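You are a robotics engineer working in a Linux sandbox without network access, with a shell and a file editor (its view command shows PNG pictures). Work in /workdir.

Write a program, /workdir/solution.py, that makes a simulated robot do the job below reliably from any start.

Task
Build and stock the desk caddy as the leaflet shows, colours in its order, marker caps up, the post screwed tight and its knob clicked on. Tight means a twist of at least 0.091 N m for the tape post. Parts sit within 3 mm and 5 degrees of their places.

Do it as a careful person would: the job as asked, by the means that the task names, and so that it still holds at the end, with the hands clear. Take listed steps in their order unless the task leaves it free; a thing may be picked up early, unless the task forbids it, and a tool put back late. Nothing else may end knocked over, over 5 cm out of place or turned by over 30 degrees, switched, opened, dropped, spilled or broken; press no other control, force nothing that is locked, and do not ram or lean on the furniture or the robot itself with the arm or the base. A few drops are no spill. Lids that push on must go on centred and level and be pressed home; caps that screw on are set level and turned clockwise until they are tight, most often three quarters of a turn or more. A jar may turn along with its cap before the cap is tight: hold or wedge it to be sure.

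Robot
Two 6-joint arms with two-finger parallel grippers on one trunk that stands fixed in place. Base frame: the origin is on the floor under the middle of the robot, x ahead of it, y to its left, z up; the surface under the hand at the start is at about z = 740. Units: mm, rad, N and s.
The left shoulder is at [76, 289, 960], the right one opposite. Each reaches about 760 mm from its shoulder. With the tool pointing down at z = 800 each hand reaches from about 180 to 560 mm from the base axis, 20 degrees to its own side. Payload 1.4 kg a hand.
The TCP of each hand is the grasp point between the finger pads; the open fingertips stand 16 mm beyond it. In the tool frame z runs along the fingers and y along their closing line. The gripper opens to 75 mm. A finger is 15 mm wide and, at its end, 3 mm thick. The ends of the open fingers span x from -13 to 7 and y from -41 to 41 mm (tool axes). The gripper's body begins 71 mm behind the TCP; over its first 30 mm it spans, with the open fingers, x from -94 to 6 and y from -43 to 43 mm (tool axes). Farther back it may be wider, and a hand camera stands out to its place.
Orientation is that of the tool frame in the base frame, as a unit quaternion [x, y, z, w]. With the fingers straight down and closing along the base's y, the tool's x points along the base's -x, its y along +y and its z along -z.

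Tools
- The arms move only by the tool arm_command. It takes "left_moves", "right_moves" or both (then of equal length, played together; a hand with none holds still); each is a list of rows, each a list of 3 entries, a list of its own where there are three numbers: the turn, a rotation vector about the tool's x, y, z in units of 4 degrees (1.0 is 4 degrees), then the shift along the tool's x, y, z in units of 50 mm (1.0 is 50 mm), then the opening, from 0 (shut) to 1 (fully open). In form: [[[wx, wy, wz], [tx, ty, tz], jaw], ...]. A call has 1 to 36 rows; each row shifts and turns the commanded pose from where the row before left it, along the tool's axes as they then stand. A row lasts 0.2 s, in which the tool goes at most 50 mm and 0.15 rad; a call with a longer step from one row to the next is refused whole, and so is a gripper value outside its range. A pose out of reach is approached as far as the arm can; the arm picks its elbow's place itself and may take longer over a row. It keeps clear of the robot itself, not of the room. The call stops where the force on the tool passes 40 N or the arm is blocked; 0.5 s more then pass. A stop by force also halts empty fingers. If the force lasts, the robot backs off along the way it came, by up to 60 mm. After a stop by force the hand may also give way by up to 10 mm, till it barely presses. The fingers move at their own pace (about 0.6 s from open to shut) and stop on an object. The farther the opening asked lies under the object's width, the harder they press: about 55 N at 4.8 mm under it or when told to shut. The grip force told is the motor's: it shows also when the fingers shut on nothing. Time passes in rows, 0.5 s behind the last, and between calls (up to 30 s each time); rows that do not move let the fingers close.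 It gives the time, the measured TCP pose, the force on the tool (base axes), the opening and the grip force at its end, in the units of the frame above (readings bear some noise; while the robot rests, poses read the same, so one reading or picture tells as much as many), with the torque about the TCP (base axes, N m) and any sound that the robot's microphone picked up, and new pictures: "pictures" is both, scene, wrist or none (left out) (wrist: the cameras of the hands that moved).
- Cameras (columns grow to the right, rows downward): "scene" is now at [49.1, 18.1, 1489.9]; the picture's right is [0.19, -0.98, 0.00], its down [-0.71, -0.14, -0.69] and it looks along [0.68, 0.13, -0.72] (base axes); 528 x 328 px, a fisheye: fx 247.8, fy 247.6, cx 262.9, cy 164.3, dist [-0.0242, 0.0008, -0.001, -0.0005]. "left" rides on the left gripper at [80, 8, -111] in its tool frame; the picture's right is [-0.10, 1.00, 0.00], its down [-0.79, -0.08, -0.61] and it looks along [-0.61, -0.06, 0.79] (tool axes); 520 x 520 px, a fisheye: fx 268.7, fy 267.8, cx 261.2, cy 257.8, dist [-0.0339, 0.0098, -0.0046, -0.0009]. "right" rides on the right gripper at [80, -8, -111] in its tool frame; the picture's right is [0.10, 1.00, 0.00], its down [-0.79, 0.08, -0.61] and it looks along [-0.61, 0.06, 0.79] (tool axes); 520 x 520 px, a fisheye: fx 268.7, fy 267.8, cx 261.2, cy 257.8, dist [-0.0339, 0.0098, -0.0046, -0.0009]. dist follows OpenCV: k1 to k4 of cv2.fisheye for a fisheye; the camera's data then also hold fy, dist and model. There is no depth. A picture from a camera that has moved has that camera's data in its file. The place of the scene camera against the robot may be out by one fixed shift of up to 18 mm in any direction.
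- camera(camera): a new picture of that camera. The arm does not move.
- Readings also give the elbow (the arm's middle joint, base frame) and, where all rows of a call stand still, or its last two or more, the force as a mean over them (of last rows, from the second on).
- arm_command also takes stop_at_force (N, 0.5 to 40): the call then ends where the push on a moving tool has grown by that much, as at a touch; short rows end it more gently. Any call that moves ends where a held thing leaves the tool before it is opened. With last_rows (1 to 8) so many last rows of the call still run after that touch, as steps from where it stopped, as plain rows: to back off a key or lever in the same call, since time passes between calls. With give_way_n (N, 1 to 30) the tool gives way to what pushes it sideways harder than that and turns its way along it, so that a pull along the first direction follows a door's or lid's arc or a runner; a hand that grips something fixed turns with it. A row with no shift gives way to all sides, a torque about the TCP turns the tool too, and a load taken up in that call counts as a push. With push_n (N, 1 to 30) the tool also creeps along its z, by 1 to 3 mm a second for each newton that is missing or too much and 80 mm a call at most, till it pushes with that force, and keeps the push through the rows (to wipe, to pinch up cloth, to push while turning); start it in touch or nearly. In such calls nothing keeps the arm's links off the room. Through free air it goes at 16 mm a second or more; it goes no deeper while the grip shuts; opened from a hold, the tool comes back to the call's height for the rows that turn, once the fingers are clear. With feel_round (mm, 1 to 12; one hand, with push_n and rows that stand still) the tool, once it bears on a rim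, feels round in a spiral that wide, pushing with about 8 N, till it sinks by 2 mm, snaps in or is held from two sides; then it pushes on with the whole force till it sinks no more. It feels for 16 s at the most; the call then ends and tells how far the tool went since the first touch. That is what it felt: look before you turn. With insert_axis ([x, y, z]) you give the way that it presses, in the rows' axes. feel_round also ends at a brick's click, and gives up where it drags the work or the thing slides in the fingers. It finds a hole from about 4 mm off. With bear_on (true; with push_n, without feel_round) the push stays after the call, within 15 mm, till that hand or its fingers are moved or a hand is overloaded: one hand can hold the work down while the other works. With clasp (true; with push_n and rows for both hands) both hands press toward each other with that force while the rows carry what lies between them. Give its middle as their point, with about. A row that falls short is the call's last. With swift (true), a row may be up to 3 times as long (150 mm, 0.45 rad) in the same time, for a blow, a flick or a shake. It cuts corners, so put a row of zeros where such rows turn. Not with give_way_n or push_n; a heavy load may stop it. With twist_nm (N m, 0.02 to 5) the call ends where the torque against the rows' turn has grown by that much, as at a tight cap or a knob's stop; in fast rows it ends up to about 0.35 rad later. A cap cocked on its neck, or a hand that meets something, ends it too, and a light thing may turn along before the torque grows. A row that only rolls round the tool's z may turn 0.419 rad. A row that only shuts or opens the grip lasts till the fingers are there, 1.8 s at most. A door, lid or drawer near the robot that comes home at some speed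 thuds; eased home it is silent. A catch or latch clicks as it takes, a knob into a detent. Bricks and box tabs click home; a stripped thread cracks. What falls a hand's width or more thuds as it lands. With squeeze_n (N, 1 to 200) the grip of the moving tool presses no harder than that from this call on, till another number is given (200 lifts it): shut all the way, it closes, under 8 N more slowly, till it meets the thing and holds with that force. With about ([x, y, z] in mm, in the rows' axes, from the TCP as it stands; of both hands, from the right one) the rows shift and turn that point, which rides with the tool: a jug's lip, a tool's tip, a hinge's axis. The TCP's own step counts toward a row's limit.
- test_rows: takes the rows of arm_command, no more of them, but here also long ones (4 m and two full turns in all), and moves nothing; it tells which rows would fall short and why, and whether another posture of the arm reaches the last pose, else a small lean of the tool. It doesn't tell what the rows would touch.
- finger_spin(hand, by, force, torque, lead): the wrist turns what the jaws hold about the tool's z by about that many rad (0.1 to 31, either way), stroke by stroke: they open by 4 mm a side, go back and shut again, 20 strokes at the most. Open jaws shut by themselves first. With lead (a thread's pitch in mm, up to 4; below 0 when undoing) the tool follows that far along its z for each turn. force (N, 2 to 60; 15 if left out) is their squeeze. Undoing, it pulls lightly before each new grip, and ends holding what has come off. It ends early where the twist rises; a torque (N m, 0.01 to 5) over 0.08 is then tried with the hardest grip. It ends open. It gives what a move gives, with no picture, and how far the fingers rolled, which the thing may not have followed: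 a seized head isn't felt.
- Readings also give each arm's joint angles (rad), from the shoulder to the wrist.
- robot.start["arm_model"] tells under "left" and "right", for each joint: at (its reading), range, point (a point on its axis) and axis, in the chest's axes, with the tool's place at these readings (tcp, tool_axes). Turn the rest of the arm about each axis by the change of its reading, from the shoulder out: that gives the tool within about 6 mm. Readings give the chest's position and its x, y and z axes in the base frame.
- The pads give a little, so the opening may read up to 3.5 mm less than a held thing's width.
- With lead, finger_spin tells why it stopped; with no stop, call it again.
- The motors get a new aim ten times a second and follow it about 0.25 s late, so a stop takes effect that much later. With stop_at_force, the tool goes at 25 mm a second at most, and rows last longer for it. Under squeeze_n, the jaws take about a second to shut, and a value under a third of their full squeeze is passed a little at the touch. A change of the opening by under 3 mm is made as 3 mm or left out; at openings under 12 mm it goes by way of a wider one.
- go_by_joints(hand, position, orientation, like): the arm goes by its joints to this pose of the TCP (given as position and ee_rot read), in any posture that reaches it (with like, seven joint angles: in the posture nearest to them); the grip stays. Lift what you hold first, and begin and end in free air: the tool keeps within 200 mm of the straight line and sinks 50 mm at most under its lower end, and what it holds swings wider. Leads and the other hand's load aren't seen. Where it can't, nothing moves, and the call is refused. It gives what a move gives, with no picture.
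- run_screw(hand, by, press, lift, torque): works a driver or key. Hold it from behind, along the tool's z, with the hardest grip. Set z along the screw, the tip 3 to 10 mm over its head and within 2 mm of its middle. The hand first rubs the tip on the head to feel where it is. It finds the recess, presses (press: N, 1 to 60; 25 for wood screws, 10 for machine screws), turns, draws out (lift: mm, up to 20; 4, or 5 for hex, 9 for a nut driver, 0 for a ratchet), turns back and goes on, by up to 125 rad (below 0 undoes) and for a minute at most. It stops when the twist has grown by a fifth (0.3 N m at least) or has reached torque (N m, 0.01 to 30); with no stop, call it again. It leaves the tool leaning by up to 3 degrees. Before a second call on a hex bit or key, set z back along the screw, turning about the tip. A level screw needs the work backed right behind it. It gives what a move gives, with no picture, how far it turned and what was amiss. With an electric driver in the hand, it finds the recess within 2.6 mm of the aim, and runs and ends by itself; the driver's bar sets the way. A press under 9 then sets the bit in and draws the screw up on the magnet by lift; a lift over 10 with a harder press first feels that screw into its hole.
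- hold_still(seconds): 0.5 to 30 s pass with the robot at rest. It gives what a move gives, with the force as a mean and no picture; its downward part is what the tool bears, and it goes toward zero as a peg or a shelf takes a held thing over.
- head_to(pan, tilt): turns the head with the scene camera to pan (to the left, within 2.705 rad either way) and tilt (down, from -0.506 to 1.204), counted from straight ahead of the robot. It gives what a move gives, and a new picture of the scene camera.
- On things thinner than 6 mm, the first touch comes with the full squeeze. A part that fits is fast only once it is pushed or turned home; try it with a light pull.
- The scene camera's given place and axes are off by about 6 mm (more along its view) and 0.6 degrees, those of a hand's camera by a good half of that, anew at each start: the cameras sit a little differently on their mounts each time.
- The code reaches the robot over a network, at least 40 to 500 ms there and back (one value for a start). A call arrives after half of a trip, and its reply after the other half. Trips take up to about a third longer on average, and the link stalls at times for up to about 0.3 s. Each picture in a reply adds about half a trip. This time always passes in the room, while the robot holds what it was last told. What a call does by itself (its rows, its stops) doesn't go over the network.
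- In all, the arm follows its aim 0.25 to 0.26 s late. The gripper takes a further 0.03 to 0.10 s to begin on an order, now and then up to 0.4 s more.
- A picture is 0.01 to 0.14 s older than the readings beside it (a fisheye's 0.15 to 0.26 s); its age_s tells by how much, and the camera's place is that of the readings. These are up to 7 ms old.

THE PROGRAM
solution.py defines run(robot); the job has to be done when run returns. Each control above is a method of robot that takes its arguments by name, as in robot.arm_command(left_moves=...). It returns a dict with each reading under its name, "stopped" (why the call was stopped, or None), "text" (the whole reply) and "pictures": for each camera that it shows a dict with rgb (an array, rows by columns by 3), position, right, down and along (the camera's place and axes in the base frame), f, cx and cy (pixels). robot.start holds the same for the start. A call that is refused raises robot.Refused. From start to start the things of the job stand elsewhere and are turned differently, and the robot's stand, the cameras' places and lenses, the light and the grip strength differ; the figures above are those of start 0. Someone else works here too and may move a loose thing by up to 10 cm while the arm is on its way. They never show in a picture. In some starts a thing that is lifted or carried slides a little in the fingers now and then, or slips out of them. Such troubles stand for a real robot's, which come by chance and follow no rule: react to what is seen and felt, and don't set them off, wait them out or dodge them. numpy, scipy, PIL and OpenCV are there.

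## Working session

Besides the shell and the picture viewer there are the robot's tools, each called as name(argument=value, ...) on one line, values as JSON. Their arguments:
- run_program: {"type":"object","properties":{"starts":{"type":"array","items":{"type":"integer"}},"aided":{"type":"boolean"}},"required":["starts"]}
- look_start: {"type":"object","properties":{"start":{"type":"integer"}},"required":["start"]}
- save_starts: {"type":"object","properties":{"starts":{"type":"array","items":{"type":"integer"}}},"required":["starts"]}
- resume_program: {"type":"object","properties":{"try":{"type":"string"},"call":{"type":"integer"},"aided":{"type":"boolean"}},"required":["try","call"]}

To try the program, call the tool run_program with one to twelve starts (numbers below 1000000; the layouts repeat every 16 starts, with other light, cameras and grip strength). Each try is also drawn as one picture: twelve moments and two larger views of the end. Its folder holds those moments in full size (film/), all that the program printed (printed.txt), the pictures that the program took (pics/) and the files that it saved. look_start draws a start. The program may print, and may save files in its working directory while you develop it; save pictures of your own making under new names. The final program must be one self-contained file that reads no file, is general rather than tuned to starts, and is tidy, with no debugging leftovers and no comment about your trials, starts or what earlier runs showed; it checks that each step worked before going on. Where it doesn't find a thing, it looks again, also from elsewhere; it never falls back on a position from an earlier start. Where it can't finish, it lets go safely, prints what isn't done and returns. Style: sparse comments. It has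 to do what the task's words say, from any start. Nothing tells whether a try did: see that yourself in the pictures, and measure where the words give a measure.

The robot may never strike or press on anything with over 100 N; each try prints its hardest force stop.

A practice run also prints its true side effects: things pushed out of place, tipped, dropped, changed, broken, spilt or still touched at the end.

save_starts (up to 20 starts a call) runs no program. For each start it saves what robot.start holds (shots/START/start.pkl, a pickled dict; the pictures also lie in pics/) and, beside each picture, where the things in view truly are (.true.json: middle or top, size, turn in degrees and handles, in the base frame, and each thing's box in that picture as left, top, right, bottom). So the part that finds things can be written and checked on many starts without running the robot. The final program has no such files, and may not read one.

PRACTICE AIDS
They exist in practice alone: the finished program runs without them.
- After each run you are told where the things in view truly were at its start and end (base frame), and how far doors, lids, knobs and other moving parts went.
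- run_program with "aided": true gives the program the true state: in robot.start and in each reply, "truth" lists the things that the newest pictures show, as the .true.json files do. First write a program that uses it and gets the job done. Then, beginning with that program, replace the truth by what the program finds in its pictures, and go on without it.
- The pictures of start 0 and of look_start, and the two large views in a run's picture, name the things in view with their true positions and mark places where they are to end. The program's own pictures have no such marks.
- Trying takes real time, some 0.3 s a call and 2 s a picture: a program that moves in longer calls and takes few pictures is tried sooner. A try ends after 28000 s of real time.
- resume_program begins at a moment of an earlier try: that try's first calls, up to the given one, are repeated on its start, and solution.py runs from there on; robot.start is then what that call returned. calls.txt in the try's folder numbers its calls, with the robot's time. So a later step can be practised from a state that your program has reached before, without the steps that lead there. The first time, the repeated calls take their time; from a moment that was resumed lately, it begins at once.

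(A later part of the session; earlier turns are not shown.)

```bash
cd /workdir/dev; cat src/f_arm.py src/g_search.py
```

```text
# ---------------------------------------------------------------- the arms

FRICTION_BAND = np.array([4.6, 14.5, 8, 5.3, 7.2, 7.4]) * 1e-3
STIFFNESS = np.array([80.0, 80, 80, 40, 15, 15])
OFFSETS, FLEX, PLAY, STAND, WANDER = (slice(6 * i, 6 * i + 6) for i in range(5))
WANDER_SPREAD = np.array([0.08, 0.05, 0.05, 0.1, 0.08, 0.08]) * DEG
BALL_RADIUS = 48.0
BALL = Solid(BALL_RADIUS * unit(grid(*[(-1, 0, 1)] * 3)))


def read_pose(reply, name):
    return frame(reply[name + "_position"], Rotation.from_quat(reply[name + "_ee_rot"]).as_matrix())


def camera_pose(data):
    u, _, vt = np.linalg.svd(np.array([data["right"], data["down"], data["along"]], float).T)
    return frame(data["position"], u @ vt)


class Arm:
    """Where a hand truly is: its joint readings, corrected by errors that the pictures reveal."""

    def __init__(self, world, name, start):
        self.world, self.name, self.side = world, name, 1 if name == "left" else -1
        self.errors = np.zeros(30)
        self.errors[FLEX] = np.array([0, 0.04, 0.04, 0.5, 0.9, 0]) * DEG
        self.errors[PLAY] = np.array([-0.16, -0.04, 0, 0, -0.04, -0.05]) * DEG
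        self.at = world.enrol(self, np.r_[np.array([1, 1, 1, 2.5, 2, 2.5, 0, 0.06, 0.08, 0.25, 0.6, 0.5]) * DEG,
                                          np.full(6, 0.03 * DEG), loose(9, 9, 0.5, 0.01), WANDER_SPREAD])
        self.lag, self.push, self.trim, self.band = np.zeros(6), np.zeros(6), np.zeros(6), FRICTION_BAND
        self.command, self.jaw, self.held, self.grasp, self.berth = read_pose(start, name), FULL_OPENING, None, None, 2.0
        self.q = self.aim = joints_for(self.side, self.command)[0]
        mount = inverse(read_pose(start, name)) @ camera_pose(start["pictures"][name])
        self.camera = Body(world, "camera", None, self, mount, loose(2.8, 2.8, 0.35, 0.35))
        self.fingers = [Body(world, kind, None, self, np.eye(4)) for kind in ("left finger", "right finger")]
        self.palm = Body(world, "palm", None, self, np.eye(4))
        self.read(start)
        world.arms.append(self)

    def read(self, reply):
        q = joints_for(self.side, read_pose(reply, self.name))[0]
        self.lag = np.clip(self.lag + (q - self.q) / 0.003, -1, 1)
        self.unsettle(np.exp(-np.maximum(np.abs(q - self.q) - 0.001, 0) / 0.02))
        self.q, self.width = q, reply[self.name + "_gripper_width"]
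        self.force, self.torque = np.array(reply[self.name + "_force"]), np.array(reply[self.name + "_wrist_torque"])
        self.grip = reply[self.name + "_grip_force"]  #D
        for finger, sign in zip(self.fingers, (-1, 1)):
            finger.local = frame(sign * self.width / 2 * Y)
        self.cached = None

    def unsettle(self, kept, more=1.0):
        at = slice(self.at.start + WANDER.start, self.at.stop)
        self.errors[WANDER] *= kept
        self.world.forget(at, kept * np.ones(6), more * WANDER_SPREAD * np.sqrt(1 - kept ** 2))
        self.cached = None

    def nudge(self, d):
        self.errors += d
        self.cached = None

    def stand(self):
        return frame(shoulder(self.side)) @ motion(self.errors[STAND]) @ frame(-shoulder(self.side))

    def bias(self, q):
        return self.errors[OFFSETS] + self.errors[FLEX] * joint_loads(self.side, q)

    def true_pose(self, q):
        return self.stand() @ linkage(self.side, q + self.bias(q))[0]

    def joints_to(self, T):
        """The angles at which the tool truly has this pose, and the stretch left."""
        q, spare = joints_for(self.side, inverse(self.stand()) @ T)
        return q - self.bias(q - self.bias(q)), spare

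    def state(self):
        if self.cached is None:
            loads = joint_loads(self.side, self.q)
            T, points, axes = linkage(self.side, self.angles() + self.bias(self.q))
            stand = self.stand()
            points, axes = apply(stand, points), axes @ stand[:3, :3].T
            J = np.r_[np.cross(points, axes).T, axes.T]
            self.cached = stand @ T, np.c_[J, J * loads, J * self.lag, adjoint(frame(shoulder(self.side))), J]
        return self.cached

    def pose(self):
        return self.state()[0]

    def jacobian(self):
        J = np.zeros((6, len(self.world.covariance)))
        J[:, self.at] = self.state()[1]
        return J

    def balls(self, q):
        """The centres of balls that cover the links between the shoulder and the hand."""
        _, P, axes = linkage(self.side, q + self.bias(q))
        elbow, wrist, hand = P[..., 2, :], P[..., 3, :], P[..., 4, :]
        bend = elbow + FOREARM[0] * spin(2, -self.side * q[..., 0]) @ spin(1, q[..., 1] + q[..., 2]) @ X
        centres = [P[..., 1, :] + t * (elbow - P[..., 1, :]) for t in (0.4, 0.6, 0.8, 1)] + [wrist, hand]
        centres += [wrist + t * (bend - wrist) for t in (0.2, 0.4, 0.6, 0.8, 1)] + [hand + 58 * self.side * axes[..., 4, :]]
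        return apply(self.stand(), np.stack(centres, -2))

    def solids(self):
        """The convex bodies of the whole arm, each with its owner and pose."""
        hand = [(body, solid, body.pose()) for body in self.fingers + [self.palm] for solid in body.shape.solids]
        return hand + [(self, BALL, frame(centre)) for centre in self.balls(self.q)]

    def blockers(self, picture):
        if picture.camera is self.camera:
            return [entry + (1.5,) for entry in self.solids() if entry[0] is not self and entry[1] not in CAMERA_SOLIDS]
        return [entry + (4.0,) for entry in self.solids()]

    def angles(self):
        """The readings, corrected by the joints' present play."""
        return self.q + self.errors[PLAY] * self.lag + self.errors[WANDER]

    def lead(self, qs, newtons=0.0):
        """The poses to command so that the joints go through these angles in spite of play and friction, pressing down if held up."""
        poses, last = [], self.angles()
        for q in qs:
            self.push = np.where(np.abs(q - last) > 0.0007, np.sign(q - last), 0.6 * self.push)
            self.aim, last = q - self.errors[PLAY] * np.where(np.abs(self.push) == 1, self.push, self.lag) - self.errors[WANDER], q
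            T, points, axes = linkage(self.side, q)
            strain = newtons * np.cross(axes, points - T[:3, 3])[:, 2] / 1000 / STIFFNESS
            poses.append(linkage(self.side, np.clip(self.aim + self.band * self.push + self.trim + strain, JOINT_LOW, JOINT_HIGH))[0])
        return poses

    def learn(self):
        """Adapts the allowance for friction to where a free move has ended."""
        with open("learn.pkl", "ab") as f: pickle.dump((LOG["calls"], self.side, self.aim, self.q, self.push, self.band, self.trim), f)  #D
        miss = np.clip(self.aim - self.q, -0.01, 0.01) * (np.abs(self.push) == 1)
        self.band = np.clip(self.band + 0.04 * miss * self.push, 0.5 * FRICTION_BAND, 2 * FRICTION_BAND)
        self.trim += 0.04 * miss

    def rows(self, poses):
        """The rows that take the command through these poses."""
        rows = []
        for T in poses:
            start, step = self.command, twist(inverse(self.command) @ T)
            count = int(max(norm(step[:3]) / 49, norm(step[3:]) / 0.147)) + 1
            for k in range(count):
                following = blend(start, T, (k + 1) / count)
                step, self.command = twist(inverse(self.command) @ following), following
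                rows.append([(step[3:] / (4 * DEG)).tolist(), (step[:3] / 50).tolist(), self.jaw / FULL_OPENING])
        return rows
# ---------------------------------------------------------------- finding things

WORK_AREA = ((130, -640), (800, 640))


class Search:
    """Finds things and tells them apart in a set of pictures of an unchanged room."""

    def __init__(self, world, pictures):
        self.world, self.pictures, self.rng = world, pictures, world.rng
        for picture in pictures:
            outlines = world.outlines(picture, world.present())
            if outlines:
                root = adjoint(frame(picture.eye)) * loose(4, 4, 0.5, 0.5)
                picture.aim(inverse(motion(climb(picture, outlines, root @ root.T, self.rng)[0])) @ picture.pose)

    @staticmethod
    def unclaimed(picture, blockers):
        """The pixels that no known thing covers."""
        mask = np.zeros(picture.rgb.shape[:2], np.uint8)
        for _, solid, pose, _ in blockers:
            P = apply(pose, solid.points)
            if ((P - picture.eye) @ picture.pose[:3, 2]).min() > 0:
                cv2.fillConvexPoly(mask, cv2.convexHull(picture.project(P).round().astype(np.int32)), 1)
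        return cv2.dilate(mask, np.ones((3, 3))) == 0

    def guesses(self, thing, picture, rest, turns, area):
        """The most promising poses of a resting thing with all that it carries, by its colours and upper edges."""
        free = self.unclaimed(picture, self.world.blockers(picture, thing.family()))
        parts = [(body, rest @ inverse(thing.pose()) @ body.pose()) for body in thing.family()]
        spots = [(body.colour, apply(T, s[:, 0]), s[:, 1] @ T[:3, :3].T) for body, T in parts
                 for s in [self.rng.permutation(body.shape.spots)[:24 // len(parts) + 3]]]
        edges = self.rng.permutation(np.concatenate([apply(T, body.shape.upper_edges(T[2, :3])) for body, T in parts]))[:48]
        hue = colour_chances(tuple(c for body, _ in parts for c in np.atleast_1d(body.colour).tolist()))[picture.palette] * free
        places = grid(*(np.arange(a, b, thing.shape.step) for a, b in zip(*area)), [0])
        uv = picture.project(places + apply(rest, thing.shape.centre)[2] * Z)
        places = places[picture.covers(uv) & (cv2.dilate(cv2.blur(hue, (5, 5)), np.ones((21, 21)))[picture.index(uv)] > 0.15)]
        scores = np.zeros((len(turns), len(places)))
        for score, R in zip(scores, spin(2, turns)):
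            seen, total = 0, 0
            for colour, points, normals in spots:
                P = places[:, None] + points @ R.T
                facing = ((picture.eye - P) * (normals @ R.T)).sum(-1) > 0.25 * norm(picture.eye - P)
                uv = picture.project(P)
                use = facing & picture.covers(uv) & free[picture.index(uv)]
                score += (picture.likeness(colour, uv) * use).sum(1)
                seen, total = seen + use.sum(1), total + facing.sum(1)
            score /= 0.7 * seen + 0.3 * total + 1
            score[score < 0.2] = 0
            uv, on = (picture.project(places[score > 0, None] + edges[:, i] @ R.T) for i in (0, 1))
            use = picture.covers(uv) & free[picture.index(uv)]
            ridge = (picture.ridge_at(uv, (on - uv)[..., ::-1] * (-1, 1)) * use).sum(1) / (0.6 * use.sum(1) + 0.4 * len(edges))
            score[score > 0] = (score[score > 0] + 0.3) * (ridge + 0.04)
        enough = max(0.05, 0.3 * scores.max(initial=0))
        for _ in range(8):
            if scores.max(initial=0) > enough:
                i, j = np.unravel_index(scores.argmax(), scores.shape)
                scores[np.ix_(np.abs(wrap(turns - turns[i])) < 0.4, norm(places - places[j]) < 20)] = 0
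                yield flat(*places[j], turns[i]) @ rest

    def merit(self, thing, pose, picture, spreads):
        """How well a thing explains a picture near a pose, the share of it that shows, and the best pose there."""
        family, before, value, share = thing.family(), (thing.parent, thing.local), 0.0, 0.0
        thing.parent, thing.local = None, pose
        for spread in spreads:
            outlines = self.world.outlines(picture, family)
            if outlines:
                root = adjoint(frame(thing.centre())) * spread
                move, edges, colour = climb(picture, outlines, root @ root.T, self.rng)
                centre = thing.centre() + move[:3] + np.cross(move[3:], thing.centre())
                thing.local = turned(shifted(thing.local, centre - thing.centre()), move[3:], centre)
                value, share = edges * (0.4 + 0.6 * colour), min(1.0, max(o.share for o in outlines) / 0.8)
        pose, (thing.parent, thing.local) = thing.local, before
        return value, share, pose

    def support(self, thing, pose):
        """How well all pictures bear out a pose."""
        values, shares, _ = zip(*(self.merit(thing, pose, picture, [loose(1.5, 0.5, 0, 1.5)]) for picture in self.pictures))
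        return np.average(values, weights=np.square(shares) + 1e-9) * np.sqrt(max(shares))

    def overlaps(self, thing, pose):
        P = apply(pose, thing.shape.centre + 0.7 * (thing.shape.skin - thing.shape.centre))
        return any(solid.distance(apply(inverse(other.pose()), P)).min() < -1 for other in self.world.present()
                   if other not in thing.family() for solid in other.shape.solids)

    def find(self, things, rests, area=WORK_AREA, poses=(), enough=0.15):
        """Looks for things of one kind that rest on the table within an area, given by two corners, or have one of some poses."""
        thing, found, rated = things[0], [], []
        for body in things:
            body.known = False
        thing.known = True
        for picture, (rest, turns) in product(self.pictures, rests):
            for guess in self.guesses(thing, picture, rest, turns, area):
                spread = loose(thing.shape.step, 0, 0, 7 * (len(turns) > 1))
                value, share, pose = self.merit(thing, guess, picture, [spread, 0.4 * spread])
                found.append((value * np.sqrt(share), pose))
        for value, pose in sorted(found, key=lambda f: -f[0]):
            P = apply(pose, thing.shape.points)
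            same = any(norm(apply(T, thing.shape.points) - P).max() < 6 for _, T in rated)
            if value > 0.6 * enough and len(rated) < 4 + 3 * len(things) and not same and not self.overlaps(thing, pose):
                rated.append((self.support(thing, pose), pose))
        rated += [(self.support(thing, pose), pose) for pose in poses if not self.overlaps(thing, pose)]
        thing.known, self.last = False, []
        for value, pose in sorted(rated, key=lambda f: -f[0]):
            missing = [body for body in things if not body.known]
            if missing and not self.overlaps(missing[0], pose): self.last.append(value)
            if missing and value > enough and not self.overlaps(missing[0], pose):
                missing[0].put(None, pose, loose(8, 0.15, 0.1, 5))

    def choose(self, thing, locals_):
        """Gives a thing that one of several poses on its parent which the pictures bear out best."""
        parent = np.eye(4) if thing.parent is None else thing.parent.pose()
        values = [self.support(thing, parent @ local) for local in locals_]
        self.last = values
        thing.local = locals_[int(np.argmax(values))]

    def name_colours(self, things, colours):
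        """Shares out colours among things of one kind."""
        votes = np.full((len(things), len(colours)), 0.5)
        for picture in self.pictures:
            for o in self.world.outlines(picture, things):
                votes[things.index(o.body)] += [picture.likeness(colour, o.spot_uv).sum() for colour in colours]
        self.last = votes
        odds = np.log(votes / votes.sum(1, keepdims=True))
        for thing, i in zip(things, max(permutations(range(len(colours)), len(things)), key=lambda p: odds[range(len(p)), p].sum())):
            thing.colour = colours[i]

    def read_order(self, leaflet, panels, colours):
        """The order in which the leaflet shows some colours, and how clear that is."""
        looks = np.array([(*COLOURS[colour][1], 0.4 * np.mean(COLOURS[colour][2])) for colour in colours])
        orders = np.array(list(permutations(range(len(colours)))))
        shifts, votes = grid(range(-4, 5), range(-4, 5), [0]), np.zeros(len(orders))
        for picture, places in product(self.pictures, panels):
            P = apply(leaflet.pose() @ LEAFLET_PLANE, np.c_[places, np.zeros(len(places))] + shifts[:, None])
            rim = P[[0, -1]].reshape(-1, 3)
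            sharp = norm(np.diff(picture.project(P[0]), axis=0)).min() > 5
            if sharp and self.world.visible(picture, rim, np.zeros(len(rim)), self.world.blockers(picture, [leaflet])).all():
                r, g, b = np.moveaxis(np.log(picture.colour_at(picture.project(P)) + 8), -1, 0)
                found = np.stack([r - g, b - g, 0.4 * g], -1)
                scores = np.einsum("spk,opk->so", found - found.mean(1, keepdims=True), (looks - looks.mean(0))[orders])
                on_ink = np.argsort(np.minimum(r, np.minimum(g, b)).mean(1) - norm(found[..., :2] - found[..., :2].mean(1, keepdims=True)).mean(1))[:12]
                votes += scores[on_ink].mean(0)
        second, first = np.argsort(votes)[-2:]
        return [colours[i] for i in orders[first]], votes[first] - votes[second]
```

```bash
cd /workdir/dev; cat src/h_plan.py src/i_rig.py
```

```text
# ---------------------------------------------------------------- clearance, paths and grasps

PAD = np.array([0.0, 0, 7])
SPINS = np.array([flat(0, 0, 0, a) for a in np.arange(24) * np.pi / 12])
SYMMETRIES = {"long wall": SPINS[:1], "cross wall": SPINS[::12], "plate": SPINS[::12], "memo": SPINS[::12], "base": SPINS[:1],
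              "post": SPINS, "knob": SPINS, "roll": SPINS, "marker": SPINS}
Grasp = namedtuple("Grasp", "tool width opening cost slack skew", defaults=[0.0, 0.0])
Reach = namedtuple("Reach", "score tool symmetry")


class Trouble(Exception):
    """A step has not worked; it may be tried again."""


def pinches(closing, up, width, spare, points, leans, flips=(1,), lean_cost=0.5):
    """Grasps across an axis at some points (x, y, z and a cost), leaning about that axis by so many degrees."""
    grasps = []
    for (*point, cost), lean, flip in product(points, leans, flips):
        z, y = rot(closing, lean * DEG) @ -up, flip * closing
        R = np.array([np.cross(y, z), y, z]).T
        grasps.append(Grasp(frame(point - R @ PAD, R), width, min(FULL_OPENING, width + spare), cost + lean_cost * min(abs(lean) / 45, 1.5) ** 1.5))
    return grasps


def awkward(grasps, variants):
    """Grasps for tight spots: askew by some degrees, so that the thing turns as the jaws shut, shallower, or with another opening."""
    return [g._replace(tool=g.tool @ frame(-back * Z), opening=opening, cost=g.cost + 0.5 + abs(skew) / 40 + back / 15, skew=sign * skew * DEG)
            for g, (skew, back, opening) in product(grasps, variants) for sign in (1, -1)[:1 + bool(skew)]]


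def askew(tools, angle):
    """Poses turned about the upright through the pads."""
    out = flat(0, 0, 0, angle) @ tools
    return shifted(out, (tools - out)[..., :3, :] @ np.append(PAD, 1))


LEANS, ALL_ROUND = [*range(-50, 51, 10), -45, 45], range(-180, 180, 10)
GRASPS = {
    "long wall": pinches(Y, Z, 5, 20, [(x, 0, WALL_TOP - 13, abs(x) / 60) for x in (-38, -6, 3, 15, 30, 50)], LEANS, (1, -1)),
    "cross wall": pinches(Y, Z, 5, 18, [(0, 0, 55, 0), (-13, 0, 54, 0.3), (13, 0, 54, 0.3)], LEANS),
    "plate": pinches(Y, Z, 55.4, 20, [(x, 0, 12.5, abs(x) / 50) for x in (-30, -15, 0, 15, 30)], LEANS),
    "memo": pinches(Y, Z, 41.6, 24, [(0, 0, 68, 0)], LEANS) + pinches(X, Z, 20.7, 24, [(0, 0, 68, 0.3), (0, 0, 76, 0.6)], LEANS),
    "post": pinches(Y, Z, 2 * POST_RADIUS, 24, [(0, 0, z, 0) for z in (24, 38, 52)], ALL_ROUND, lean_cost=0.2),
    "knob": pinches(Y, Z, 2 * KNOB_RADIUS, 24, [(0, 0, 11.5, 0), (0, 0, 13.5, 0.2)], LEANS),
    "roll": pinches(Y, Z, 42, 24, [(0, 0, 11.5, 0), (0, 0, 13.5, 0.2)], LEANS),
    "marker": pinches(Y, Z, 2 * MARKER_RADIUS, 20, [(0, 0, 108, 0), (0, 0, 92, 0.3), (0, 0, 78, 0.6)], LEANS),
}
AWKWARD = {
    "plate": awkward(GRASPS["plate"], [(10, 0, 75), (18, 0, 75), (25, 0, 75)]),
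    "post": awkward(GRASPS["post"], [(0, 5, 41), (15, 0, 52), (15, 5, 48), (30, 4, 60)]),
}
SCREWING = pinches(Y, Z, 2 * POST_RADIUS, 24, [(0, 0, 52, 0)], range(-40, 41, 10), lean_cost=1.5)


def ease(arm, tools):
    """How comfortably an arm reaches poses: 1 at best, negative if it doesn't; and the readings there."""
    q, spare = arm.joints_to(tools)
    room = np.minimum(q - JOINT_LOW, JOINT_HIGH - q) - (0.04, 0.04, 0.04, 0.04, 0.25, 0.05)
    return np.minimum(np.minimum((spare - 7) / 30, room.min(-1) / 0.25), 1), q


def trunk_gap(side, P):
    """How far points are from the robot's trunk and from the arm's own shoulder."""
    beyond = np.stack([P[..., 0], np.abs(P[..., 1]), P[..., 2]], -1) - (165, 430, 860)
    return np.minimum(norm(np.maximum(beyond, 0)) + np.minimum(beyond.max(-1), 0), norm(P[..., :2] - shoulder(side)[:2]) - 68)


def hand_solids(width):
    """The hand's convex bodies, each with its pose in the tool's axes and the room that it needs."""
    fingers = [(solid, frame(sign * width / 2 * Y), room) for kind, sign in (("left finger", -1), ("right finger", 1))
               for solid, room in zip(SHAPES[kind].solids, (1.0, 1.5, 3.0))]
    return fingers + [(solid, np.eye(4), 5.0) for solid in SHAPES["palm"].solids]


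def carried(thing, local):
    return [(solid, local, 0.0) for solid in thing.shape.solids]


class Obstacles:
    """What one arm may hit, as points."""

    def __init__(self, arm, without=(), more=(), other_arm=True):
        self.arm, world = arm, arm.world
        holders = (None,) + (tuple(a for a in world.arms if a is not arm) if other_arm else ())
        clouds = [apply(t.pose(), t.shape.skin) for t in world.things if t.root().parent in holders and t not in without]
        clouds += [apply(pose, solid.coat) for other in holders[1:] for _, solid, pose in other.solids()]
        self.points = np.concatenate([[-1e3 * X], *clouds, *more])
        self.tree = cKDTree(self.points)

    def gaps(self, qs, solids, enough=25.0):
        """How far the arm stays from everything at each set of readings, beyond the room that it needs."""
        arm = self.arm
        tools, balls, (readings, joints, _) = arm.true_pose(qs), arm.balls(qs), linkage(arm.side, qs)
        gaps = np.minimum(self.tree.query(balls)[0], balls[..., 2] - TABLE).min(1) - BALL_RADIUS - 5
        gaps = np.minimum(np.minimum(gaps, enough), trunk_gap(arm.side, joints[:, 4]) - 65 - arm.berth)
        for solid, local, room in solids:
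            near = trunk_gap(arm.side, apply(readings @ local, solid.centre[None])[:, 0]) - solid.radius - arm.berth < gaps
            gaps[near] = np.minimum(gaps[near], trunk_gap(arm.side, apply(readings[near] @ local, solid.coat)).min(1) - arm.berth)
            poses = tools @ local
            gaps = np.minimum(gaps, apply(poses, solid.points)[..., 2].min(1) - TABLE - room)
            centres = apply(poses, solid.centre[None])[:, 0]
            for i in np.flatnonzero(self.tree.query(centres)[0] - solid.radius - room < gaps):
                near = self.points[self.tree.query_ball_point(centres[i], solid.radius + room + max(gaps[i], 0))]
                gaps[i] = min(gaps[i], solid.distance(apply(inverse(poses[i]), near)).min(initial=np.inf) - room)
        return gaps


def joint_line(arm, a, b, stride=35.0):
    """Readings from a (left out) to b, each a row's way from the last."""
    tools = linkage(arm.side, np.linspace(a, b, 9))[0]
    steps = np.array([twist(inverse(A) @ B) for A, B in zip(tools, tools[1:])])
    count = int(8 * max(norm(steps[:, :3]).max() / stride, norm(steps[:, 3:]).max() / (stride / 290))) + 1
    return np.linspace(a, b, count + 1)[1:]


def plan_path(arm, goal, solids):
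    """Readings that lead from the present ones to a goal in a wide berth, or None."""
    obstacles, rng, start = Obstacles(arm), arm.world.rng, arm.angles()
    ends = np.array([start, goal])
    at_ends, end_points = np.minimum(obstacles.gaps(ends, solids), 12), arm.true_pose(ends)[:, :3, 3]

    def raised(q, height):
        tool = arm.true_pose(q)
        inward = unit((shoulder(arm.side) - tool[:3, 3]) * (1, 1, 0))
        eases, qs = ease(arm, np.array([shifted(tool, h * (Z + t * inward)) for h in (height, height / 2) for t in (0, 0.3, 0.8, -0.4)]))
        return qs[eases > 0][0] if height and eases.max() > 0 else q

    def escape(q):
        """Small steps up and out of a tight spot."""
        way = [q]
        for _ in range(14):
            tries = np.clip(way[-1] + 0.07 * unit(rng.normal(size=(40, 6))), JOINT_LOW + 0.05, JOINT_HIGH - 0.05)
            tries = tries[joints_for(arm.side, linkage(arm.side, tries)[0])[1] > 6]
            if len(tries):
                way.append(tries[np.argmax(obstacles.gaps(tries, solids, 30) + 0.3 * arm.true_pose(tries)[:, 2, 3])])
        return way[::2]

    def routes():
        heights = sorted(product((0, 50, 110, 180), repeat=2), key=sum)
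        for a, b in heights:
            yield [start, raised(start, a), raised(goal, b), goal]
        out, back = escape(start), escape(goal)[::-1]
        for a, b in heights:
            yield [*out, raised(out[-1], a), raised(back[0], b), *back]
        for _ in range(60):
            a, b = raised(out[-1], rng.uniform(0, 150)), raised(back[0], rng.uniform(0, 150))
            yield [*out, a, np.clip((a + b) / 2 + rng.normal(size=6) * 0.45, JOINT_LOW + 0.1, JOINT_HIGH - 0.1), b, *back]

    hand = np.concatenate([apply(local, solid.points) for solid, local, _ in solids])
    end_lows, least, best = apply(arm.true_pose(ends), hand)[..., 2].min(1), np.inf, None
    for count, stops in enumerate(routes()):
        legs = [(a, b) for a, b in zip(stops, stops[1:]) if a is not b]
        fine = [joint_line(arm, a, b, 18.0) for a, b in legs]
        tools, gaps = arm.true_pose(np.concatenate(fine)), obstacles.gaps(np.concatenate(fine), solids)
        away, aside = (norm((tools[:, None, :3, 3] - end_points)[..., :n]) for n in (3, 2))
        too_low = np.minimum((end_lows + 0.8 * aside - 15).min(1), TABLE + 85) - apply(tools, hand)[..., 2].min(1)
        shortfall = max((np.minimum((at_ends - 1.5 + 0.2 * away).min(1), 22) - gaps).max(), 0.2 * too_low.max())
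        if shortfall < least and (gaps > np.minimum((np.minimum(at_ends, 0.6 * at_ends) - 1.5 + 0.06 * away).min(1), 10)).all():
            rooms = [part.min() for part in np.split(gaps, np.cumsum([len(line) for line in fine])[:-1])]
            least, best = shortfall, np.concatenate([joint_line(arm, *leg, np.clip(14 + 2 * room, 14, 35)) for leg, room in zip(legs, rooms)])
        if least <= (0 if count < 15 else 6 if count < 31 else 1e3):
            break
    return best


class Station:
    """How one arm can have its hand on a thing that is at a certain pose, coming from above."""

    def __init__(self, arm, thing, pose, lift, spare=None):
        self.arm, self.thing, self.pose, self.lift, self.spare = arm, thing, pose, lift, spare
        self.symmetries = SYMMETRIES[thing.kind]
        self.rated = {}

    @cached_property
    def obstacles(self):
        return Obstacles(self.arm, [self.thing], [apply(self.pose, self.thing.shape.skin)], other_arm=False)

    def eases(self, grasps):
        """For each grasp and each way round the ease of reaching, the readings from low to high, and the tool's pose."""
        tools = self.pose @ self.symmetries @ np.array([grasp.tool for grasp in grasps])[:, None]
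        for i, grasp in enumerate(grasps):
            if grasp.skew and self.spare is None:
                tools[i] = askew(tools[i], grasp.skew)
        down = tools[..., 2, 2] < -0.45
        eases, qs = np.full(down.shape, -1.0), np.zeros(down.shape + (3, 6))
        found, qs[down] = ease(self.arm, np.stack([shifted(tools[down], t * self.lift * Z) for t in (0, 0.5, 1)], 1))
        eases[down] = found.min(1)
        return eases + [[grasp.slack / 20] for grasp in grasps], qs, tools

    def reach(self, grasp):
        """The best way to have a grasp here, or None."""
        if id(grasp) not in self.rated:
            (eases, qs, tools), best = (a[0] for a in self.eases([grasp])), None
            solids = hand_solids(grasp.opening if self.spare is None else min(FULL_OPENING, grasp.width + self.spare))
            for i in np.argsort(-eases):
                if eases[i] <= 0 or (best and best.score >= eases[i] - 0.05):
                    break
                if all(self.obstacles.gaps(q[None], solids, 1.0)[0] > -grasp.slack for q in qs[i]):
                    score = eases[i] - 0.08 * (6 - self.roominess(qs[i, :1], solids))
                    if not best or score > best.score:
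                        best = Reach(score, tools[i], self.symmetries[i])
            self.rated[id(grasp)] = (grasp, best)
        return self.rated[id(grasp)][1]

    def usable(self, grasps):
        return [grasp for grasp, eases in zip(grasps, self.eases(grasps)[0]) if eases.max() > 0 and self.reach(grasp)] if grasps else []

    def roominess(self, qs, solids):
        return self.obstacles.gaps(qs, solids[1:3] + solids[4:], 6.0)[0]


def best_grasp(stations, grasps, beat=-np.inf):
    """The grasp that suits one arm best at all of its stations, with its score, if that beats a given one."""
    best = (-np.inf, None)
    if not grasps:
        return best
    eases = np.array([station.eases(grasps)[0].max(1) for station in stations])
    hopes = np.where(eases.min(0) > 0, eases.sum(0) - [grasp.cost for grasp in grasps], -np.inf)
    for i in np.argsort(-hopes):
        if hopes[i] <= max(best[0], beat):
            break
        if all(station.reach(grasps[i]) for station in stations):
            score = sum(station.reach(grasps[i]).score for station in stations) - grasps[i].cost
            best = max(best, (score, grasps[i]), key=lambda b: b[0])
    return best


def best_arc(arms, post):
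    """The hand and the grasp with which a standing post is best turned, and the tool's poses about its foot, clockwise."""
    turns, options, foot = spin(2, -np.arange(0, 360, 5) * DEG), [], post.pose()[:3, 3]
    for arm in arms:
        obstacles = Obstacles(arm, [post], other_arm=False)
        for grasp in SCREWING:
            tools = np.array([frame(R=R) for R in turns]) @ grasp.tool
            eases, qs = ease(arm, shifted(tools, foot))
            eases[ease(arm, shifted(tools, foot + 35 * Z))[0] < 0] = 0
            for i in np.flatnonzero(eases > 0.15):
                eases[i] *= obstacles.gaps(qs[i:i + 1], hand_solids(grasp.opening), 5.0)[0] > 3
            for first, count in product(range(len(turns)), (6, 9, 12, 15, 18, 21)):
                arc = (first + np.arange(count + 1)) % len(turns)
                if eases[arc].min() > 0.15:
                    options.append((np.log(count) + eases[arc].min() - grasp.cost, arm, grasp, tools[arc]))
    if not options:
        raise Trouble("no hand can turn the post")
    return max(options, key=lambda option: option[0])[1:]
# ---------------------------------------------------------------- the robot

HEAD_TILT = 1.05


def tool_pose(side, place, yaw=0.0, lean=0.0, roll=0.0):
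    """A pose of the left hand, or its mirror image for the right: turned, leaning forward and rolled by so many degrees."""
    return frame(np.multiply(place, (1, side, 1)), rot(Z, side * yaw * DEG) @ rot(Y, -lean * DEG) @ rot(X, -side * roll * DEG) @ DOWN)


ASIDE = ((190, 500, 1010), 50)


class Rig:
    """Moves the arms and takes pictures, keeping the estimate up to date."""

    def __init__(self, robot):
        self.robot, self.world = robot, World()
        self.arms = [Arm(self.world, name, robot.start) for name in ("left", "right")]
        self.head, self.sounds = None, ""

    def call(self, tool, **arguments):
        reply = getattr(self.robot, tool)(**arguments)
        odd(tool, reply); record(self, tool, reply)  #D
        self.sounds += str(reply.get("heard")) * ("heard" in reply)
        for arm in self.arms:
            arm.read(reply)
        if reply["stopped"]:
            for arm in self.arms:
                if arm.name + "_moves" in arguments:
                    self.lose_command(arm)
        for arm in self.arms:
            if arm.held and (arm.width < arm.grasp.width / 2 - 1 or "left the tool" in str(reply["stopped"]) and arm.name + "_moves" in arguments):
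                thing, arm.held = arm.held, None
                thing.parent, thing.local, thing.known = None, shifted(thing.pose(), (TABLE - thing.lowest()) * Z), False
                raise Trouble(f"the {thing} has slipped out of the hand")
        return reply

    def lose_command(self, arm):
        """After a stop the robot goes on from about where the hand is."""
        arm.command = linkage(arm.side, arm.q)[0]

    def other(self, arm):
        return self.arms[arm is self.arms[0]]

    def look(self, arm=None):
        """Takes in a picture of a hand's camera, or of the head's."""
        if arm:
            reply = self.call("arm_command", **{arm.name + "_moves": arm.rows([arm.command])}, pictures="wrist")
            picture = Picture(reply["pictures"][arm.name], arm.camera)
        else:
            data = (self.robot.camera(camera="scene") if self.head else self.call("head_to", pan=0, tilt=HEAD_TILT))["pictures"]["scene"]
            self.head = self.head or Body(self.world, "camera", None, None, camera_pose(data), loose(11, 11, 0.6, 0.6))
            picture = Picture(data, self.head)
        snap(self, picture)  #D
        self.world.look(picture)
        show(self, picture)  #D
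        return picture

    def sync(self, arm):
        """Makes the commanded pose exactly known again; the hand has to be in free air."""
        here = linkage(arm.side, np.clip(arm.q + arm.trim, JOINT_LOW + 0.01, JOINT_HIGH - 0.01))[0]
        try:
            self.call("go_by_joints", hand=arm.name, position=here[:3, 3].tolist(), orientation=Rotation.from_matrix(here[:3, :3]).as_quat().tolist())
            arm.command, arm.push = here, np.zeros(6)
        except self.robot.Refused as e:
            note("sync refused", e)  #D
            pass

    def play(self, arm, rows, **options):
        """Runs rows; False if the robot has stopped them."""
        for i in range(0, len(rows), 36):
            if self.call("arm_command", **{arm.name + "_moves": rows[i:i + 36]}, **options)["stopped"]:
                return False
        return True

    def follow(self, arm, qs, free=True, newtons=0.0):
        """Takes the joints through a series of angles, one row each."""
        done = self.play(arm, arm.rows(arm.lead(qs, newtons)) + arm.rows([arm.command]))
        if done and free and np.abs(arm.aim - arm.q).max() > 0.06:
            note("SHORT", (arm.aim - arm.q) * 1000)  #D
            self.lose_command(arm)
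            arm.berth += 4
            return False
        if done and free:
            arm.learn()
        return done

    def trace(self, arm, tools, free=True, newtons=0.0):
        return self.follow(arm, arm.joints_to(np.array(tools))[0], free, newtons)

    def line(self, arm, tool, stride=12.0, free=True):
        """Moves the tool straight to a pose, slowing down at the end."""
        start = arm.pose()
        step = twist(inverse(start) @ tool)
        length = max(norm(step[:3]), 250 * norm(step[3:]), 0.1)
        left = np.r_[np.arange(9, length, stride)[::-1], 5, 2.5, 1, 0]
        return self.trace(arm, [blend(tool, start, t) for t in left[left < length] / length], free)

    def settle(self, arm, tool):
        for tolerance in (1.5, 2, 3, 6):
            if not self.line(arm, tool, 8):
                break
            note("   settle", arm.pose()[:3, 3] - tool[:3, 3])  #D
            if norm(arm.pose()[:3, 3] - tool[:3, 3]) < tolerance:
                return
        raise Trouble(f"the {arm.name} hand has met something")

    def bodies(self, arm):
        """The convex bodies that go with a hand as it moves."""
        load = carried(arm.held, arm.held.local) if arm.held else []
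        return hand_solids(arm.width if arm.held else max(arm.width, arm.jaw)) + load

    def travel(self, arm, tool):
        """Takes the tool to a pose, round everything in the way."""
        self.step_aside(self.other(arm))
        self.sync(arm)
        goal = arm.joints_to(tool)[0]
        path = plan_path(arm, goal, self.bodies(arm))
        if path is None:
            raise Trouble(f"no free way for the {arm.name} hand")
        ending = goal + np.outer((0.45, 0.2, 0.07, 0), np.r_[[arm.angles()], path][-2] - goal)
        if not self.follow(arm, np.r_[path[:-1], ending]):
            raise Trouble(f"the {arm.name} hand was stopped on its way")

    def is_aside(self, arm):
        return norm(arm.pose()[:3, 3] - tool_pose(arm.side, *ASIDE)[:3, 3]) < 40

    def step_aside(self, arm):
        if not self.is_aside(arm):
            self.sync(arm)
            path = plan_path(arm, arm.joints_to(tool_pose(arm.side, *ASIDE))[0], self.bodies(arm))
            if path is None or not self.follow(arm, path):
                raise Trouble(f"the {arm.name} hand can't get out of the way")

    def set_jaw(self, arm, opening, squeeze=200):
        arm.jaw = float(opening)
        self.play(arm, arm.rows([arm.command] * (5 if squeeze < 200 else 2)), squeeze_n=squeeze)

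    def relax(self, arm):
        """Takes the command back to where the hand is, so that it presses on nothing."""
        arm.push = np.zeros(6)
        self.play(arm, arm.rows([linkage(arm.side, arm.q + arm.trim)[0]]))
```

```bash
cd /workdir/dev; cat src/j_lookout.py src/l_job.py
```

```text
# ---------------------------------------------------------------- keeping track of things

SURVEY = (((340, 430, 960), 10, 0, 0), ((470, 400, 960), -15, 22, 10), ((440, 170, 990), 15, 20, -10), ((330, 170, 950), -35, 0, 0))
LANDMARKS = ("leaflet", "base", "long rack", "cross rack", "marker rack", "plate")
LOOKOUTS = grid((300, 520), (-420, -140, 140, 420), [TABLE])
IN_RACK = loose(0.5, 0.1, 0.5, 0.3)
RACKS = {
    "long wall": ("long rack", "teal", grid([0], LONG_RACK, [RACK_FLOOR]), (11.3, "y")),
    "cross wall": ("cross rack", "cream", grid([0], CROSS_RACK, [RACK_FLOOR]), (11.0, "xy")),
    "marker": ("marker rack", PALETTES["marker"], grid(MARKER_RACK, [0], [RACK_FLOOR]), (30.3, "xy")),
}


class Site(namedtuple("Site", "parent local entries", defaults=[()])):
    """A place for a thing, on another or on the table. Its entries are the heights over it at which the thing
    has to find its way in, each with the directions in which the fit is close."""

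    @property
    def top(self):
        return self.entries[0][0] if self.entries else 0.0

    def pose(self):
        return self.local if self.parent is None else self.parent.pose() @ self.local

    def axes(self):
        return (np.eye(4) if self.parent is None else self.parent.pose()) @ frame(self.local[:3, 3])

    def off_by(self, offsets):
        """The poses of a thing that is off this place by some motions, given in upright axes."""
        return self.axes() @ offsets @ frame(R=self.local[:3, :3])

    def offset(self, thing):
        return inverse(self.axes()) @ thing.pose() @ frame(R=self.local[:3, :3].T)

    def raised(self, height):
        return Site(self.parent, shifted(self.local, height * Z), [(entry - height, way) for entry, way in self.entries])

    def turned(self, symmetry):
        return self._replace(local=self.local @ symmetry)

    def error(self, thing):
        """How far a thing is from here, in mm and degrees."""
        offsets = inverse(self.pose() @ SYMMETRIES[thing.kind]) @ thing.pose()
        offset = offsets[np.argmax(offsets[:, 0, 0])]
        tilt = angle_between(offset[:3, 2], Z) if len(offsets) > 2 else norm(rotvec(offset[:3, :3]))
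        return norm(apply(offset, thing.shape.centre) - thing.shape.centre), tilt / DEG

    def holds(self, thing, mm=3.0, degrees=5.0):
        return thing.known and np.all(np.less(self.error(thing), (mm, degrees)))


def seen(thing):
    """Whether the last picture shows a thing beyond doubt. Shade hides colours, but a groove has the edges of a wall."""
    match = thing.match
    if (match is None or match.share < 0.2) and any(seen(part) and part.match.count > 40 for part in thing.family()[1:]):
        return True
    return match is not None and match.fits and (match.colour > 0.08 or match.edges > 0.6 and thing.kind != "long wall")


class Lookout(Rig):
    def __init__(self, robot):
        super().__init__(robot)
        add, self.berths = self.world.add, {}
        for kind, colour in (("leaflet", "white"), ("base", "wood"), ("plate", "wood"), ("post", "wood"), ("knob", "teal"),
                             *[("memo", PALETTES["memo"])] * 2, *[("roll", PALETTES["roll"] + ("grey",))] * 4):
            add(kind, colour)
        for kind, (rack, colour, places, entry) in RACKS.items():
            rack = add(rack, "grey")
            self.berths[kind] = [Site(rack, frame(place) @ turn, [entry]) for place in places for turn in SPINS[::12 if kind == "long wall" else 24]]
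            for place in places:
                add(kind, colour, rack, frame(place), IN_RACK).site = Site(rack, frame(place), [entry])
        self.base, rack = self.things("base")[0], self.things("long rack")[0]
        self.berths["cross wall"] += [Site(rack, frame(place), [(11.3, "y")]) for place in grid((-50, 50), LONG_RACK, [RACK_FLOOR])]

    def things(self, kind, colour=None):
        return [thing for thing in self.world.things if thing.kind == kind and colour in (None, thing.colour)]

    def look(self, arm=None):
        picture = super().look(arm)
        for thing in self.world.things:
            if thing.parent is None and thing.match and thing.match.share > 0.7:
                thing.misses = 0 if thing.match.fits or thing.match.colour > 0.3 else thing.misses + 1
                if thing.misses: note("    miss", thing, thing.match, thing.misses, "far", norm(thing.centre() - picture.eye))  #D
        return picture

    def survey(self):
        """Finds all things; gives the pictures taken."""
        for arm in self.arms:
            self.step_aside(arm)
        pictures = [self.look()]
        self.find_missing(pictures, LANDMARKS)
        self.world.look(pictures[0])
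        for arm in self.arms:
            for view, arm.jaw in zip(SURVEY, (FULL_OPENING, 35, 35, FULL_OPENING)):
                self.travel(arm, tool_pose(arm.side, *view))
                pictures.append(self.look(arm))
            self.step_aside(arm)
        if not self.find_missing(pictures, USUAL_RESTS):
            pictures += [picture for point in LOOKOUTS for picture in self.inspect(point, 1)]
            if not self.find_missing(pictures, USUAL_RESTS):
                raise Trouble("not found: " + ", ".join(thing.kind for thing in self.world.things if not thing.known))
        search = Search(self.world, pictures)
        for wall in self.things("long wall"):
            search.choose(wall, [wall.local, wall.local @ SPINS[12]])
        for kind, colours in PALETTES.items():
            search.name_colours(self.things(kind), colours)
        return pictures

    def find_missing(self, pictures, kinds):
        search = Search(self.world, pictures)
        for kind in sorted(kinds, key=(LANDMARKS + ("memo", "knob", "post", "roll")).index):
            if not all(thing.known for thing in self.things(kind)):
                search.find(self.things(kind), USUAL_RESTS[kind])
                note("find", kind, np.array(search.last) * 100)  #D
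        return all(thing.known for thing in self.world.things)

    def read_leaflet(self, pictures):
        """The order of the colours of each kind."""
        leaflet = self.things("leaflet")[0]
        for _ in range(3):
            search = Search(self.world, pictures)
            readings = {kind: search.read_order(leaflet, DRAWN[kind], colours) for kind, colours in PALETTES.items()}
            note("leaflet", readings)  #D
            if min(clearness for _, clearness in readings.values()) > 0.1:
                return {kind: order for kind, (order, _) in readings.items()}
            pictures = pictures + self.inspect(apply(leaflet.pose() @ LEAFLET_PLANE, (20, 90, 0)))
        raise Trouble("the leaflet can't be read")

    def keep_track(self):
        """Follows up loose things that no longer show where they were."""
        self.look()
        for thing in self.world.present():
            if thing.parent is None and thing.misses >= 2:
                thing.loosen(loose(4, 0, 0, 3))
                self.inspect(thing.centre(), 1)
                note("check", thing, thing.match)  #D
                if not seen(thing):
                    try:
                        self.find_again(thing)
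                    except Trouble:
                        thing.known, thing.misses = True, -1000

    def views(self, point, count):
        """Free hands, and poses in which their cameras see a place from different sides."""
        turns = np.array([tool_pose(1, (0, 0, 0), yaw, lean) for yaw in range(-180, 180, 20) for lean in (0, 20, 40)])
        options = []
        for arm in self.arms:
            if not arm.held:
                eye = arm.camera.local[:3, 3]
                tools = np.concatenate([shifted(turns, point - turns[:, :3, :3] @ (eye + far * unit((-0.3, 0, 0.95)))) for far in (270, 340)])
                eases, qs = ease(arm, tools)
                use = np.flatnonzero((eases > 0.1) & (tools[:, 2, 3] > TABLE + 140))
                gaps = Obstacles(arm, other_arm=False).gaps(qs[use], hand_solids(FULL_OPENING)) if len(use) else []
                options += [(eases[i] - norm(apply(tools[i], eye) - point) / 150, arm, tools[i], unit(apply(tools[i], eye) - point))
                            for i, gap in zip(use, gaps) if gap > 20]
        chosen = []
        for _ in range(count if options else 0):
            chosen.append(max(options, key=lambda o: o[0] + 3 * min((norm(o[3] - c[3]) for c in chosen), default=0)))
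        return sorted([view[1:3] for view in chosen], key=lambda view: view[0].side)

    def inspect(self, point, count=3):
        pictures = []
        for arm, tool in self.views(point, count):
            arm.jaw = FULL_OPENING
            self.travel(arm, tool)
            pictures.append(self.look(arm))
        return pictures

    def find_again(self, thing, sites=()):
        """Looks for a thing that is not where it was: first near there, then all over the table."""
        last = np.append(thing.centre()[:2], TABLE + 20)
        sites = [*sites, *self.berths.get(thing.kind, [])]
        rests = USUAL_RESTS.get(thing.kind, []) + OTHER_RESTS.get(thing.kind, [])
        pictures, thing.known = [], False
        for points, area in (([last], (last[:2] - 150, last[:2] + 150)), (LOOKOUTS, WORK_AREA)):
            for point in points:
                pictures += self.inspect(point, 3 if len(points) == 1 else 1)
            for arm in self.arms:
                self.step_aside(arm)
            pictures.append(self.look())
            search = Search(self.world, pictures)
            search.find([thing], rests, area, [site.pose() for site in sites if site.parent.known])
            note("find again", thing, np.array(search.last), thing.known and thing.pose()[:3])  #D
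            if thing.known:
                for site in sites:
                    if site.holds(thing):
                        thing.put(site.parent, site.local, loose(1, 1.5, 1.5, 1.5))
                        thing.site = site
                return
        raise Trouble(f"the {thing} is nowhere to be seen")
# ---------------------------------------------------------------- the job

PLATE_X, PLATE_Z = GROOVE_X + (SLOTS[2] + SLOTS[3]) / 2, GROOVE_FLOOR + WALL_TOP - 6.3
POST_Z, KNOB_Z, THREAD = BASE_TOP - POST_FOOT, 75.0, 4.3
Step = namedtuple("Step", "kind colour site insert slide", defaults=[0.0])
ATTEMPTS = 9


class Job(Handler):
    def __init__(self, robot):
        super().__init__(robot)
        self.steps, self.placed, self.attempt = [], {}, 0

    def run(self):
        try:
            if not self.steps:  #D
              self.steps = self.list_steps(self.insist(self.read_leaflet, self.insist(self.survey)))  #D
              checkpoint(self, 0)  #D
            for _ in range(1):
                for i in range(len(self.steps)):
                    if i not in self.placed:
                        self.insist(self.take_step, i)
                        checkpoint(self, i + 1)  #D
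                self.insist(self.check_caddy)
        except (Trouble, self.robot.Refused) as trouble:
            print("Giving up:", trouble)
        self.stand_clear()
        undone = [" ".join(filter(None, step[1::-1])) for i, step in enumerate(self.steps) if i not in self.placed]
        print("Not done: " + (", ".join(undone) or "everything") if undone or not self.steps else "The caddy is built and stocked.")

    def insist(self, task, *arguments):
        for self.attempt in range(ATTEMPTS):
            try:
                if self.attempt:
                    self.recover()
                return task(*arguments)
            except Trouble as trouble:
                note("TROUBLE", trouble)  #D
                if self.attempt == ATTEMPTS - 1:
                    raise

    def stand_clear(self):
        for arm in self.arms:
            try:
                self.recover()
                self.insist(lambda: (arm.held and self.let_go(arm), self.step_aside(arm)))
            except (Trouble, self.robot.Refused) as trouble:
                print(f"The {arm.name} hand is not clear:", trouble)

    def take_step(self, i):
        step = self.steps[i]
        things = [thing for thing in self.things(step.kind, step.colour) if thing not in self.placed.values()]
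        if not any(arm.held for arm in self.arms):
            self.keep_track()
        for thing in [self.base] + [t.root() for t in things] + things:
            if not thing.known:
                self.find_again(thing, [step.site] * (thing in things))
        there = [thing for thing in things if thing.parent is self.base and step.site.holds(thing, 7 if step.kind == "post" else 3 + LEEWAY.get(step.kind, 0))]
        thing = there[0] if there and step.kind != "knob" else self.install(step, things)
        if step.kind == "post":
            self.screw_tight(thing)
        self.placed[i] = thing

    def install(self, step, things):
        arm, site = self.fetch(things, step.site.raised(step.slide), afresh=self.attempt % 4 == 3)
        thing = arm.held
        step.insert(arm, site)
        site = site.raised(-step.slide)
        self.release(arm, site)
        if not site.holds(thing, 3 + LEEWAY.get(thing.kind, 0)):
            raise Trouble(f"the {thing} does not sit right")
        return thing

    def check_caddy(self):
        """Looks at the caddy from several sides; what no view bears out counts as not placed."""
        doubts = {}
        for arm, tool in self.views(self.base.centre() + 40 * Z, 3):
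            self.travel(arm, tool)
            self.sight(arm, self.base, loose(3, 0, 0, 2))
            for i, thing in self.placed.items():
                if thing.match and thing.match.share > 0.3:
                    doubts[i] = doubts.get(i, True) and not thing.match.fits
            note("final", *[f"{thing.kind[:4]}:{thing.match.edges:.2f}/{thing.match.share:.1f}" for thing in self.placed.values() if thing.match])  #D
        note("doubts", [str(self.placed[i]) for i in doubts if doubts[i]])  #D
        note("errors", *[np.array(self.steps[i].site.error(thing)) for i, thing in self.placed.items()])  #D

    def corner_first(self, arm, site):
        """Sets one corner of a long wall into its groove, slides it to the end and lets the rest follow."""
        depth = site.top
        end = -np.sign(apply(inverse(arm.held.local), arm.camera.local[:3, 3])[0])

        def cornered(inward, aside, height, tilt):
            return shifted(turned(np.eye(4), end * tilt * DEG * Y, 93.5 * end * X), (-end * inward, aside, height))
        self.approach(arm, site, cornered(5, 0, depth + OVER, 3.5))
        self.enter(arm, site, depth, "y", cornered(5, 0, 0, 3.5), 93.5 * end * X)
        self.guide(arm, site, [cornered(inward, 0, -0.5, 3.5) for inward in np.linspace(4, -2.5, 6)]
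                   + [cornered(-2.5 + 2.5 * t, 0.8 * np.sin(8 * np.pi * t), -3 * t, 3.5 * (1 - t)) for t in np.linspace(0, 1, 25)])
        self.report(arm, site, "level")  #D
        self.check_seat(arm, site, 3.5)

    def straight_in(self, arm, site):
        self.lower(arm, site)
        self.check_seat(arm, site, 7)

    def let_slide(self, arm, site):
        """For a roll whose seat lies too deep for the fingers: it slides the last bit down the post."""
        self.lower(arm, site, 2)

    def click_on(self, arm, site):
        self.sounds = ""
        self.lower(arm, site, -2)
        q = arm.angles()
        for newtons in range(6, 48, 4):
            pressed = self.follow(arm, [q, q], False, newtons)
            self.report(arm, site, f"press {newtons}")  #D
            if "snap" in self.sounds or "click" in self.sounds:
                return
            if not pressed:
                break
        raise Trouble("the knob has not clicked")

    def stroke(self, arm, post, grasp, tools, piece, newtons, limit):
        """Grips the post, turns it till the twist passes a limit, lets go and turns back; gives the twists on the way."""
        foot, twists = post.pose()[:3, 3], []
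        self.sync(arm)
        self.settle(arm, shifted(tools[0], foot))
        self.shut_on(arm, post, grasp)
        foot = np.append(foot[:2], (arm.pose() @ inverse(grasp.tool))[2, 3])
        self.trace(arm, shifted(tools[[0, 0]], foot), False, newtons)
        for i in range(1, len(tools), piece):
            self.trace(arm, shifted(tools[i:i + piece], foot), False, newtons)
            twists.append(arm.torque[2])
            aside = (apply(arm.pose(), PAD) - foot) * (1, 1, 0)
            if twists[-1] > limit or norm(aside) > 6:
                break
        note("  twists", np.array(twists) * 100, "aside", aside, "force", arm.force)  #D
        self.relax(arm)
        self.set_jaw(arm, grasp.opening)
        self.trace(arm, shifted(tools[:i + piece][::-1], foot + aside))
        post.loosen(loose(0.1, 0.7, 0.1, 0))
        self.base.loosen(loose(0, 0, 0, 5), foot)
        self.sight(arm, self.base, loose(3, 0, 0, 1))
        return twists

    def screw_tight(self, post):
        """Turns the post till two strokes running meet a firm twist. Pressing down keeps the base from turning along."""
        arm, grasp, tools = best_arc(self.arms, post)
        note("arc", arm.name, "lean", np.degrees(np.arccos(-grasp.tool[2, 2])), len(tools))  #D
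        arm.jaw = grasp.opening
        self.travel(arm, shifted(tools[0], post.pose()[:3, 3] + 32 * Z))
        self.sight(arm, self.base, loose(2, 0, 0, 1))
        free, firm = [0.08] * 3, 0
        for count in range(60):
            limit = np.median(free) + 0.22
            before = yaw_of(self.base.pose())  #D
            twists = self.stroke(arm, post, grasp, tools, *((1, 15) if count * len(tools) > 120 else (3, 4)), limit)
            note("  post", post.local[:3, 3], "base", self.base.pose()[:3, 3], "dragged", wrap(before - yaw_of(self.base.pose())) / DEG)  #D
            free += twists[:-3]
            firm = firm + 1 if twists[-1] > limit and (not firm or len(twists) < 4) else 0
            if firm == 2:
                self.line(arm, shifted(arm.pose(), 40 * Z), 8)
                return
        raise Trouble("the post does not get tight")

    def list_steps(self, order):
        def at(x, y, z, *entries, yaw=0.0):
            return Site(self.base, flat(x, y, z, yaw), entries)
        far_first = sorted((GROOVE_Y, -GROOVE_Y), key=lambda y: -apply(self.base.pose(), y * Y)[0])
        steps = [Step("long wall", None, at(GROOVE_X, y, GROOVE_FLOOR, (BASE_TOP - GROOVE_FLOOR, "y")), self.corner_first) for y in far_first]
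        steps += [Step("cross wall", None, at(GROOVE_X + x, 0, BASE_TOP, (50.8, "x"), (25.6, "y"), yaw=np.pi / 2), self.straight_in) for x in SLOTS]
        steps.append(Step("plate", None, at(PLATE_X, 0, PLATE_Z, (21.3, "x"), (6.3, "y")), self.straight_in))
        steps.append(Step("post", None, at(STUD_X, 0, POST_Z + THREAD, (10, "xy")), self.straight_in))
        for i, colour in enumerate(order["roll"]):
            z = BASE_TOP + i * ROLL_HEIGHT
            steps.append(Step("roll", colour, at(STUD_X, 0, z, (POST_Z + POST_LENGTH - z, "xy")), *[(self.straight_in,), (self.let_slide, ROLL_HEIGHT)][i == 0]))
        steps.append(Step("knob", None, at(STUD_X, 0, KNOB_Z, (14, "xy")), self.click_on))
        steps += [Step("memo", colour, at(GROOVE_X + (a + b) / 2, 0, BASE_TOP, (65.8, "x"), (50.8, "y")), self.straight_in) for colour, a, b in zip(order["memo"], SLOTS, SLOTS[1:])]
        return steps + [Step("marker", colour, at(PLATE_X + x, 0, BASE_TOP, (60.5, "xy")), self.straight_in) for colour, x in zip(order["marker"], HOLES)]
```

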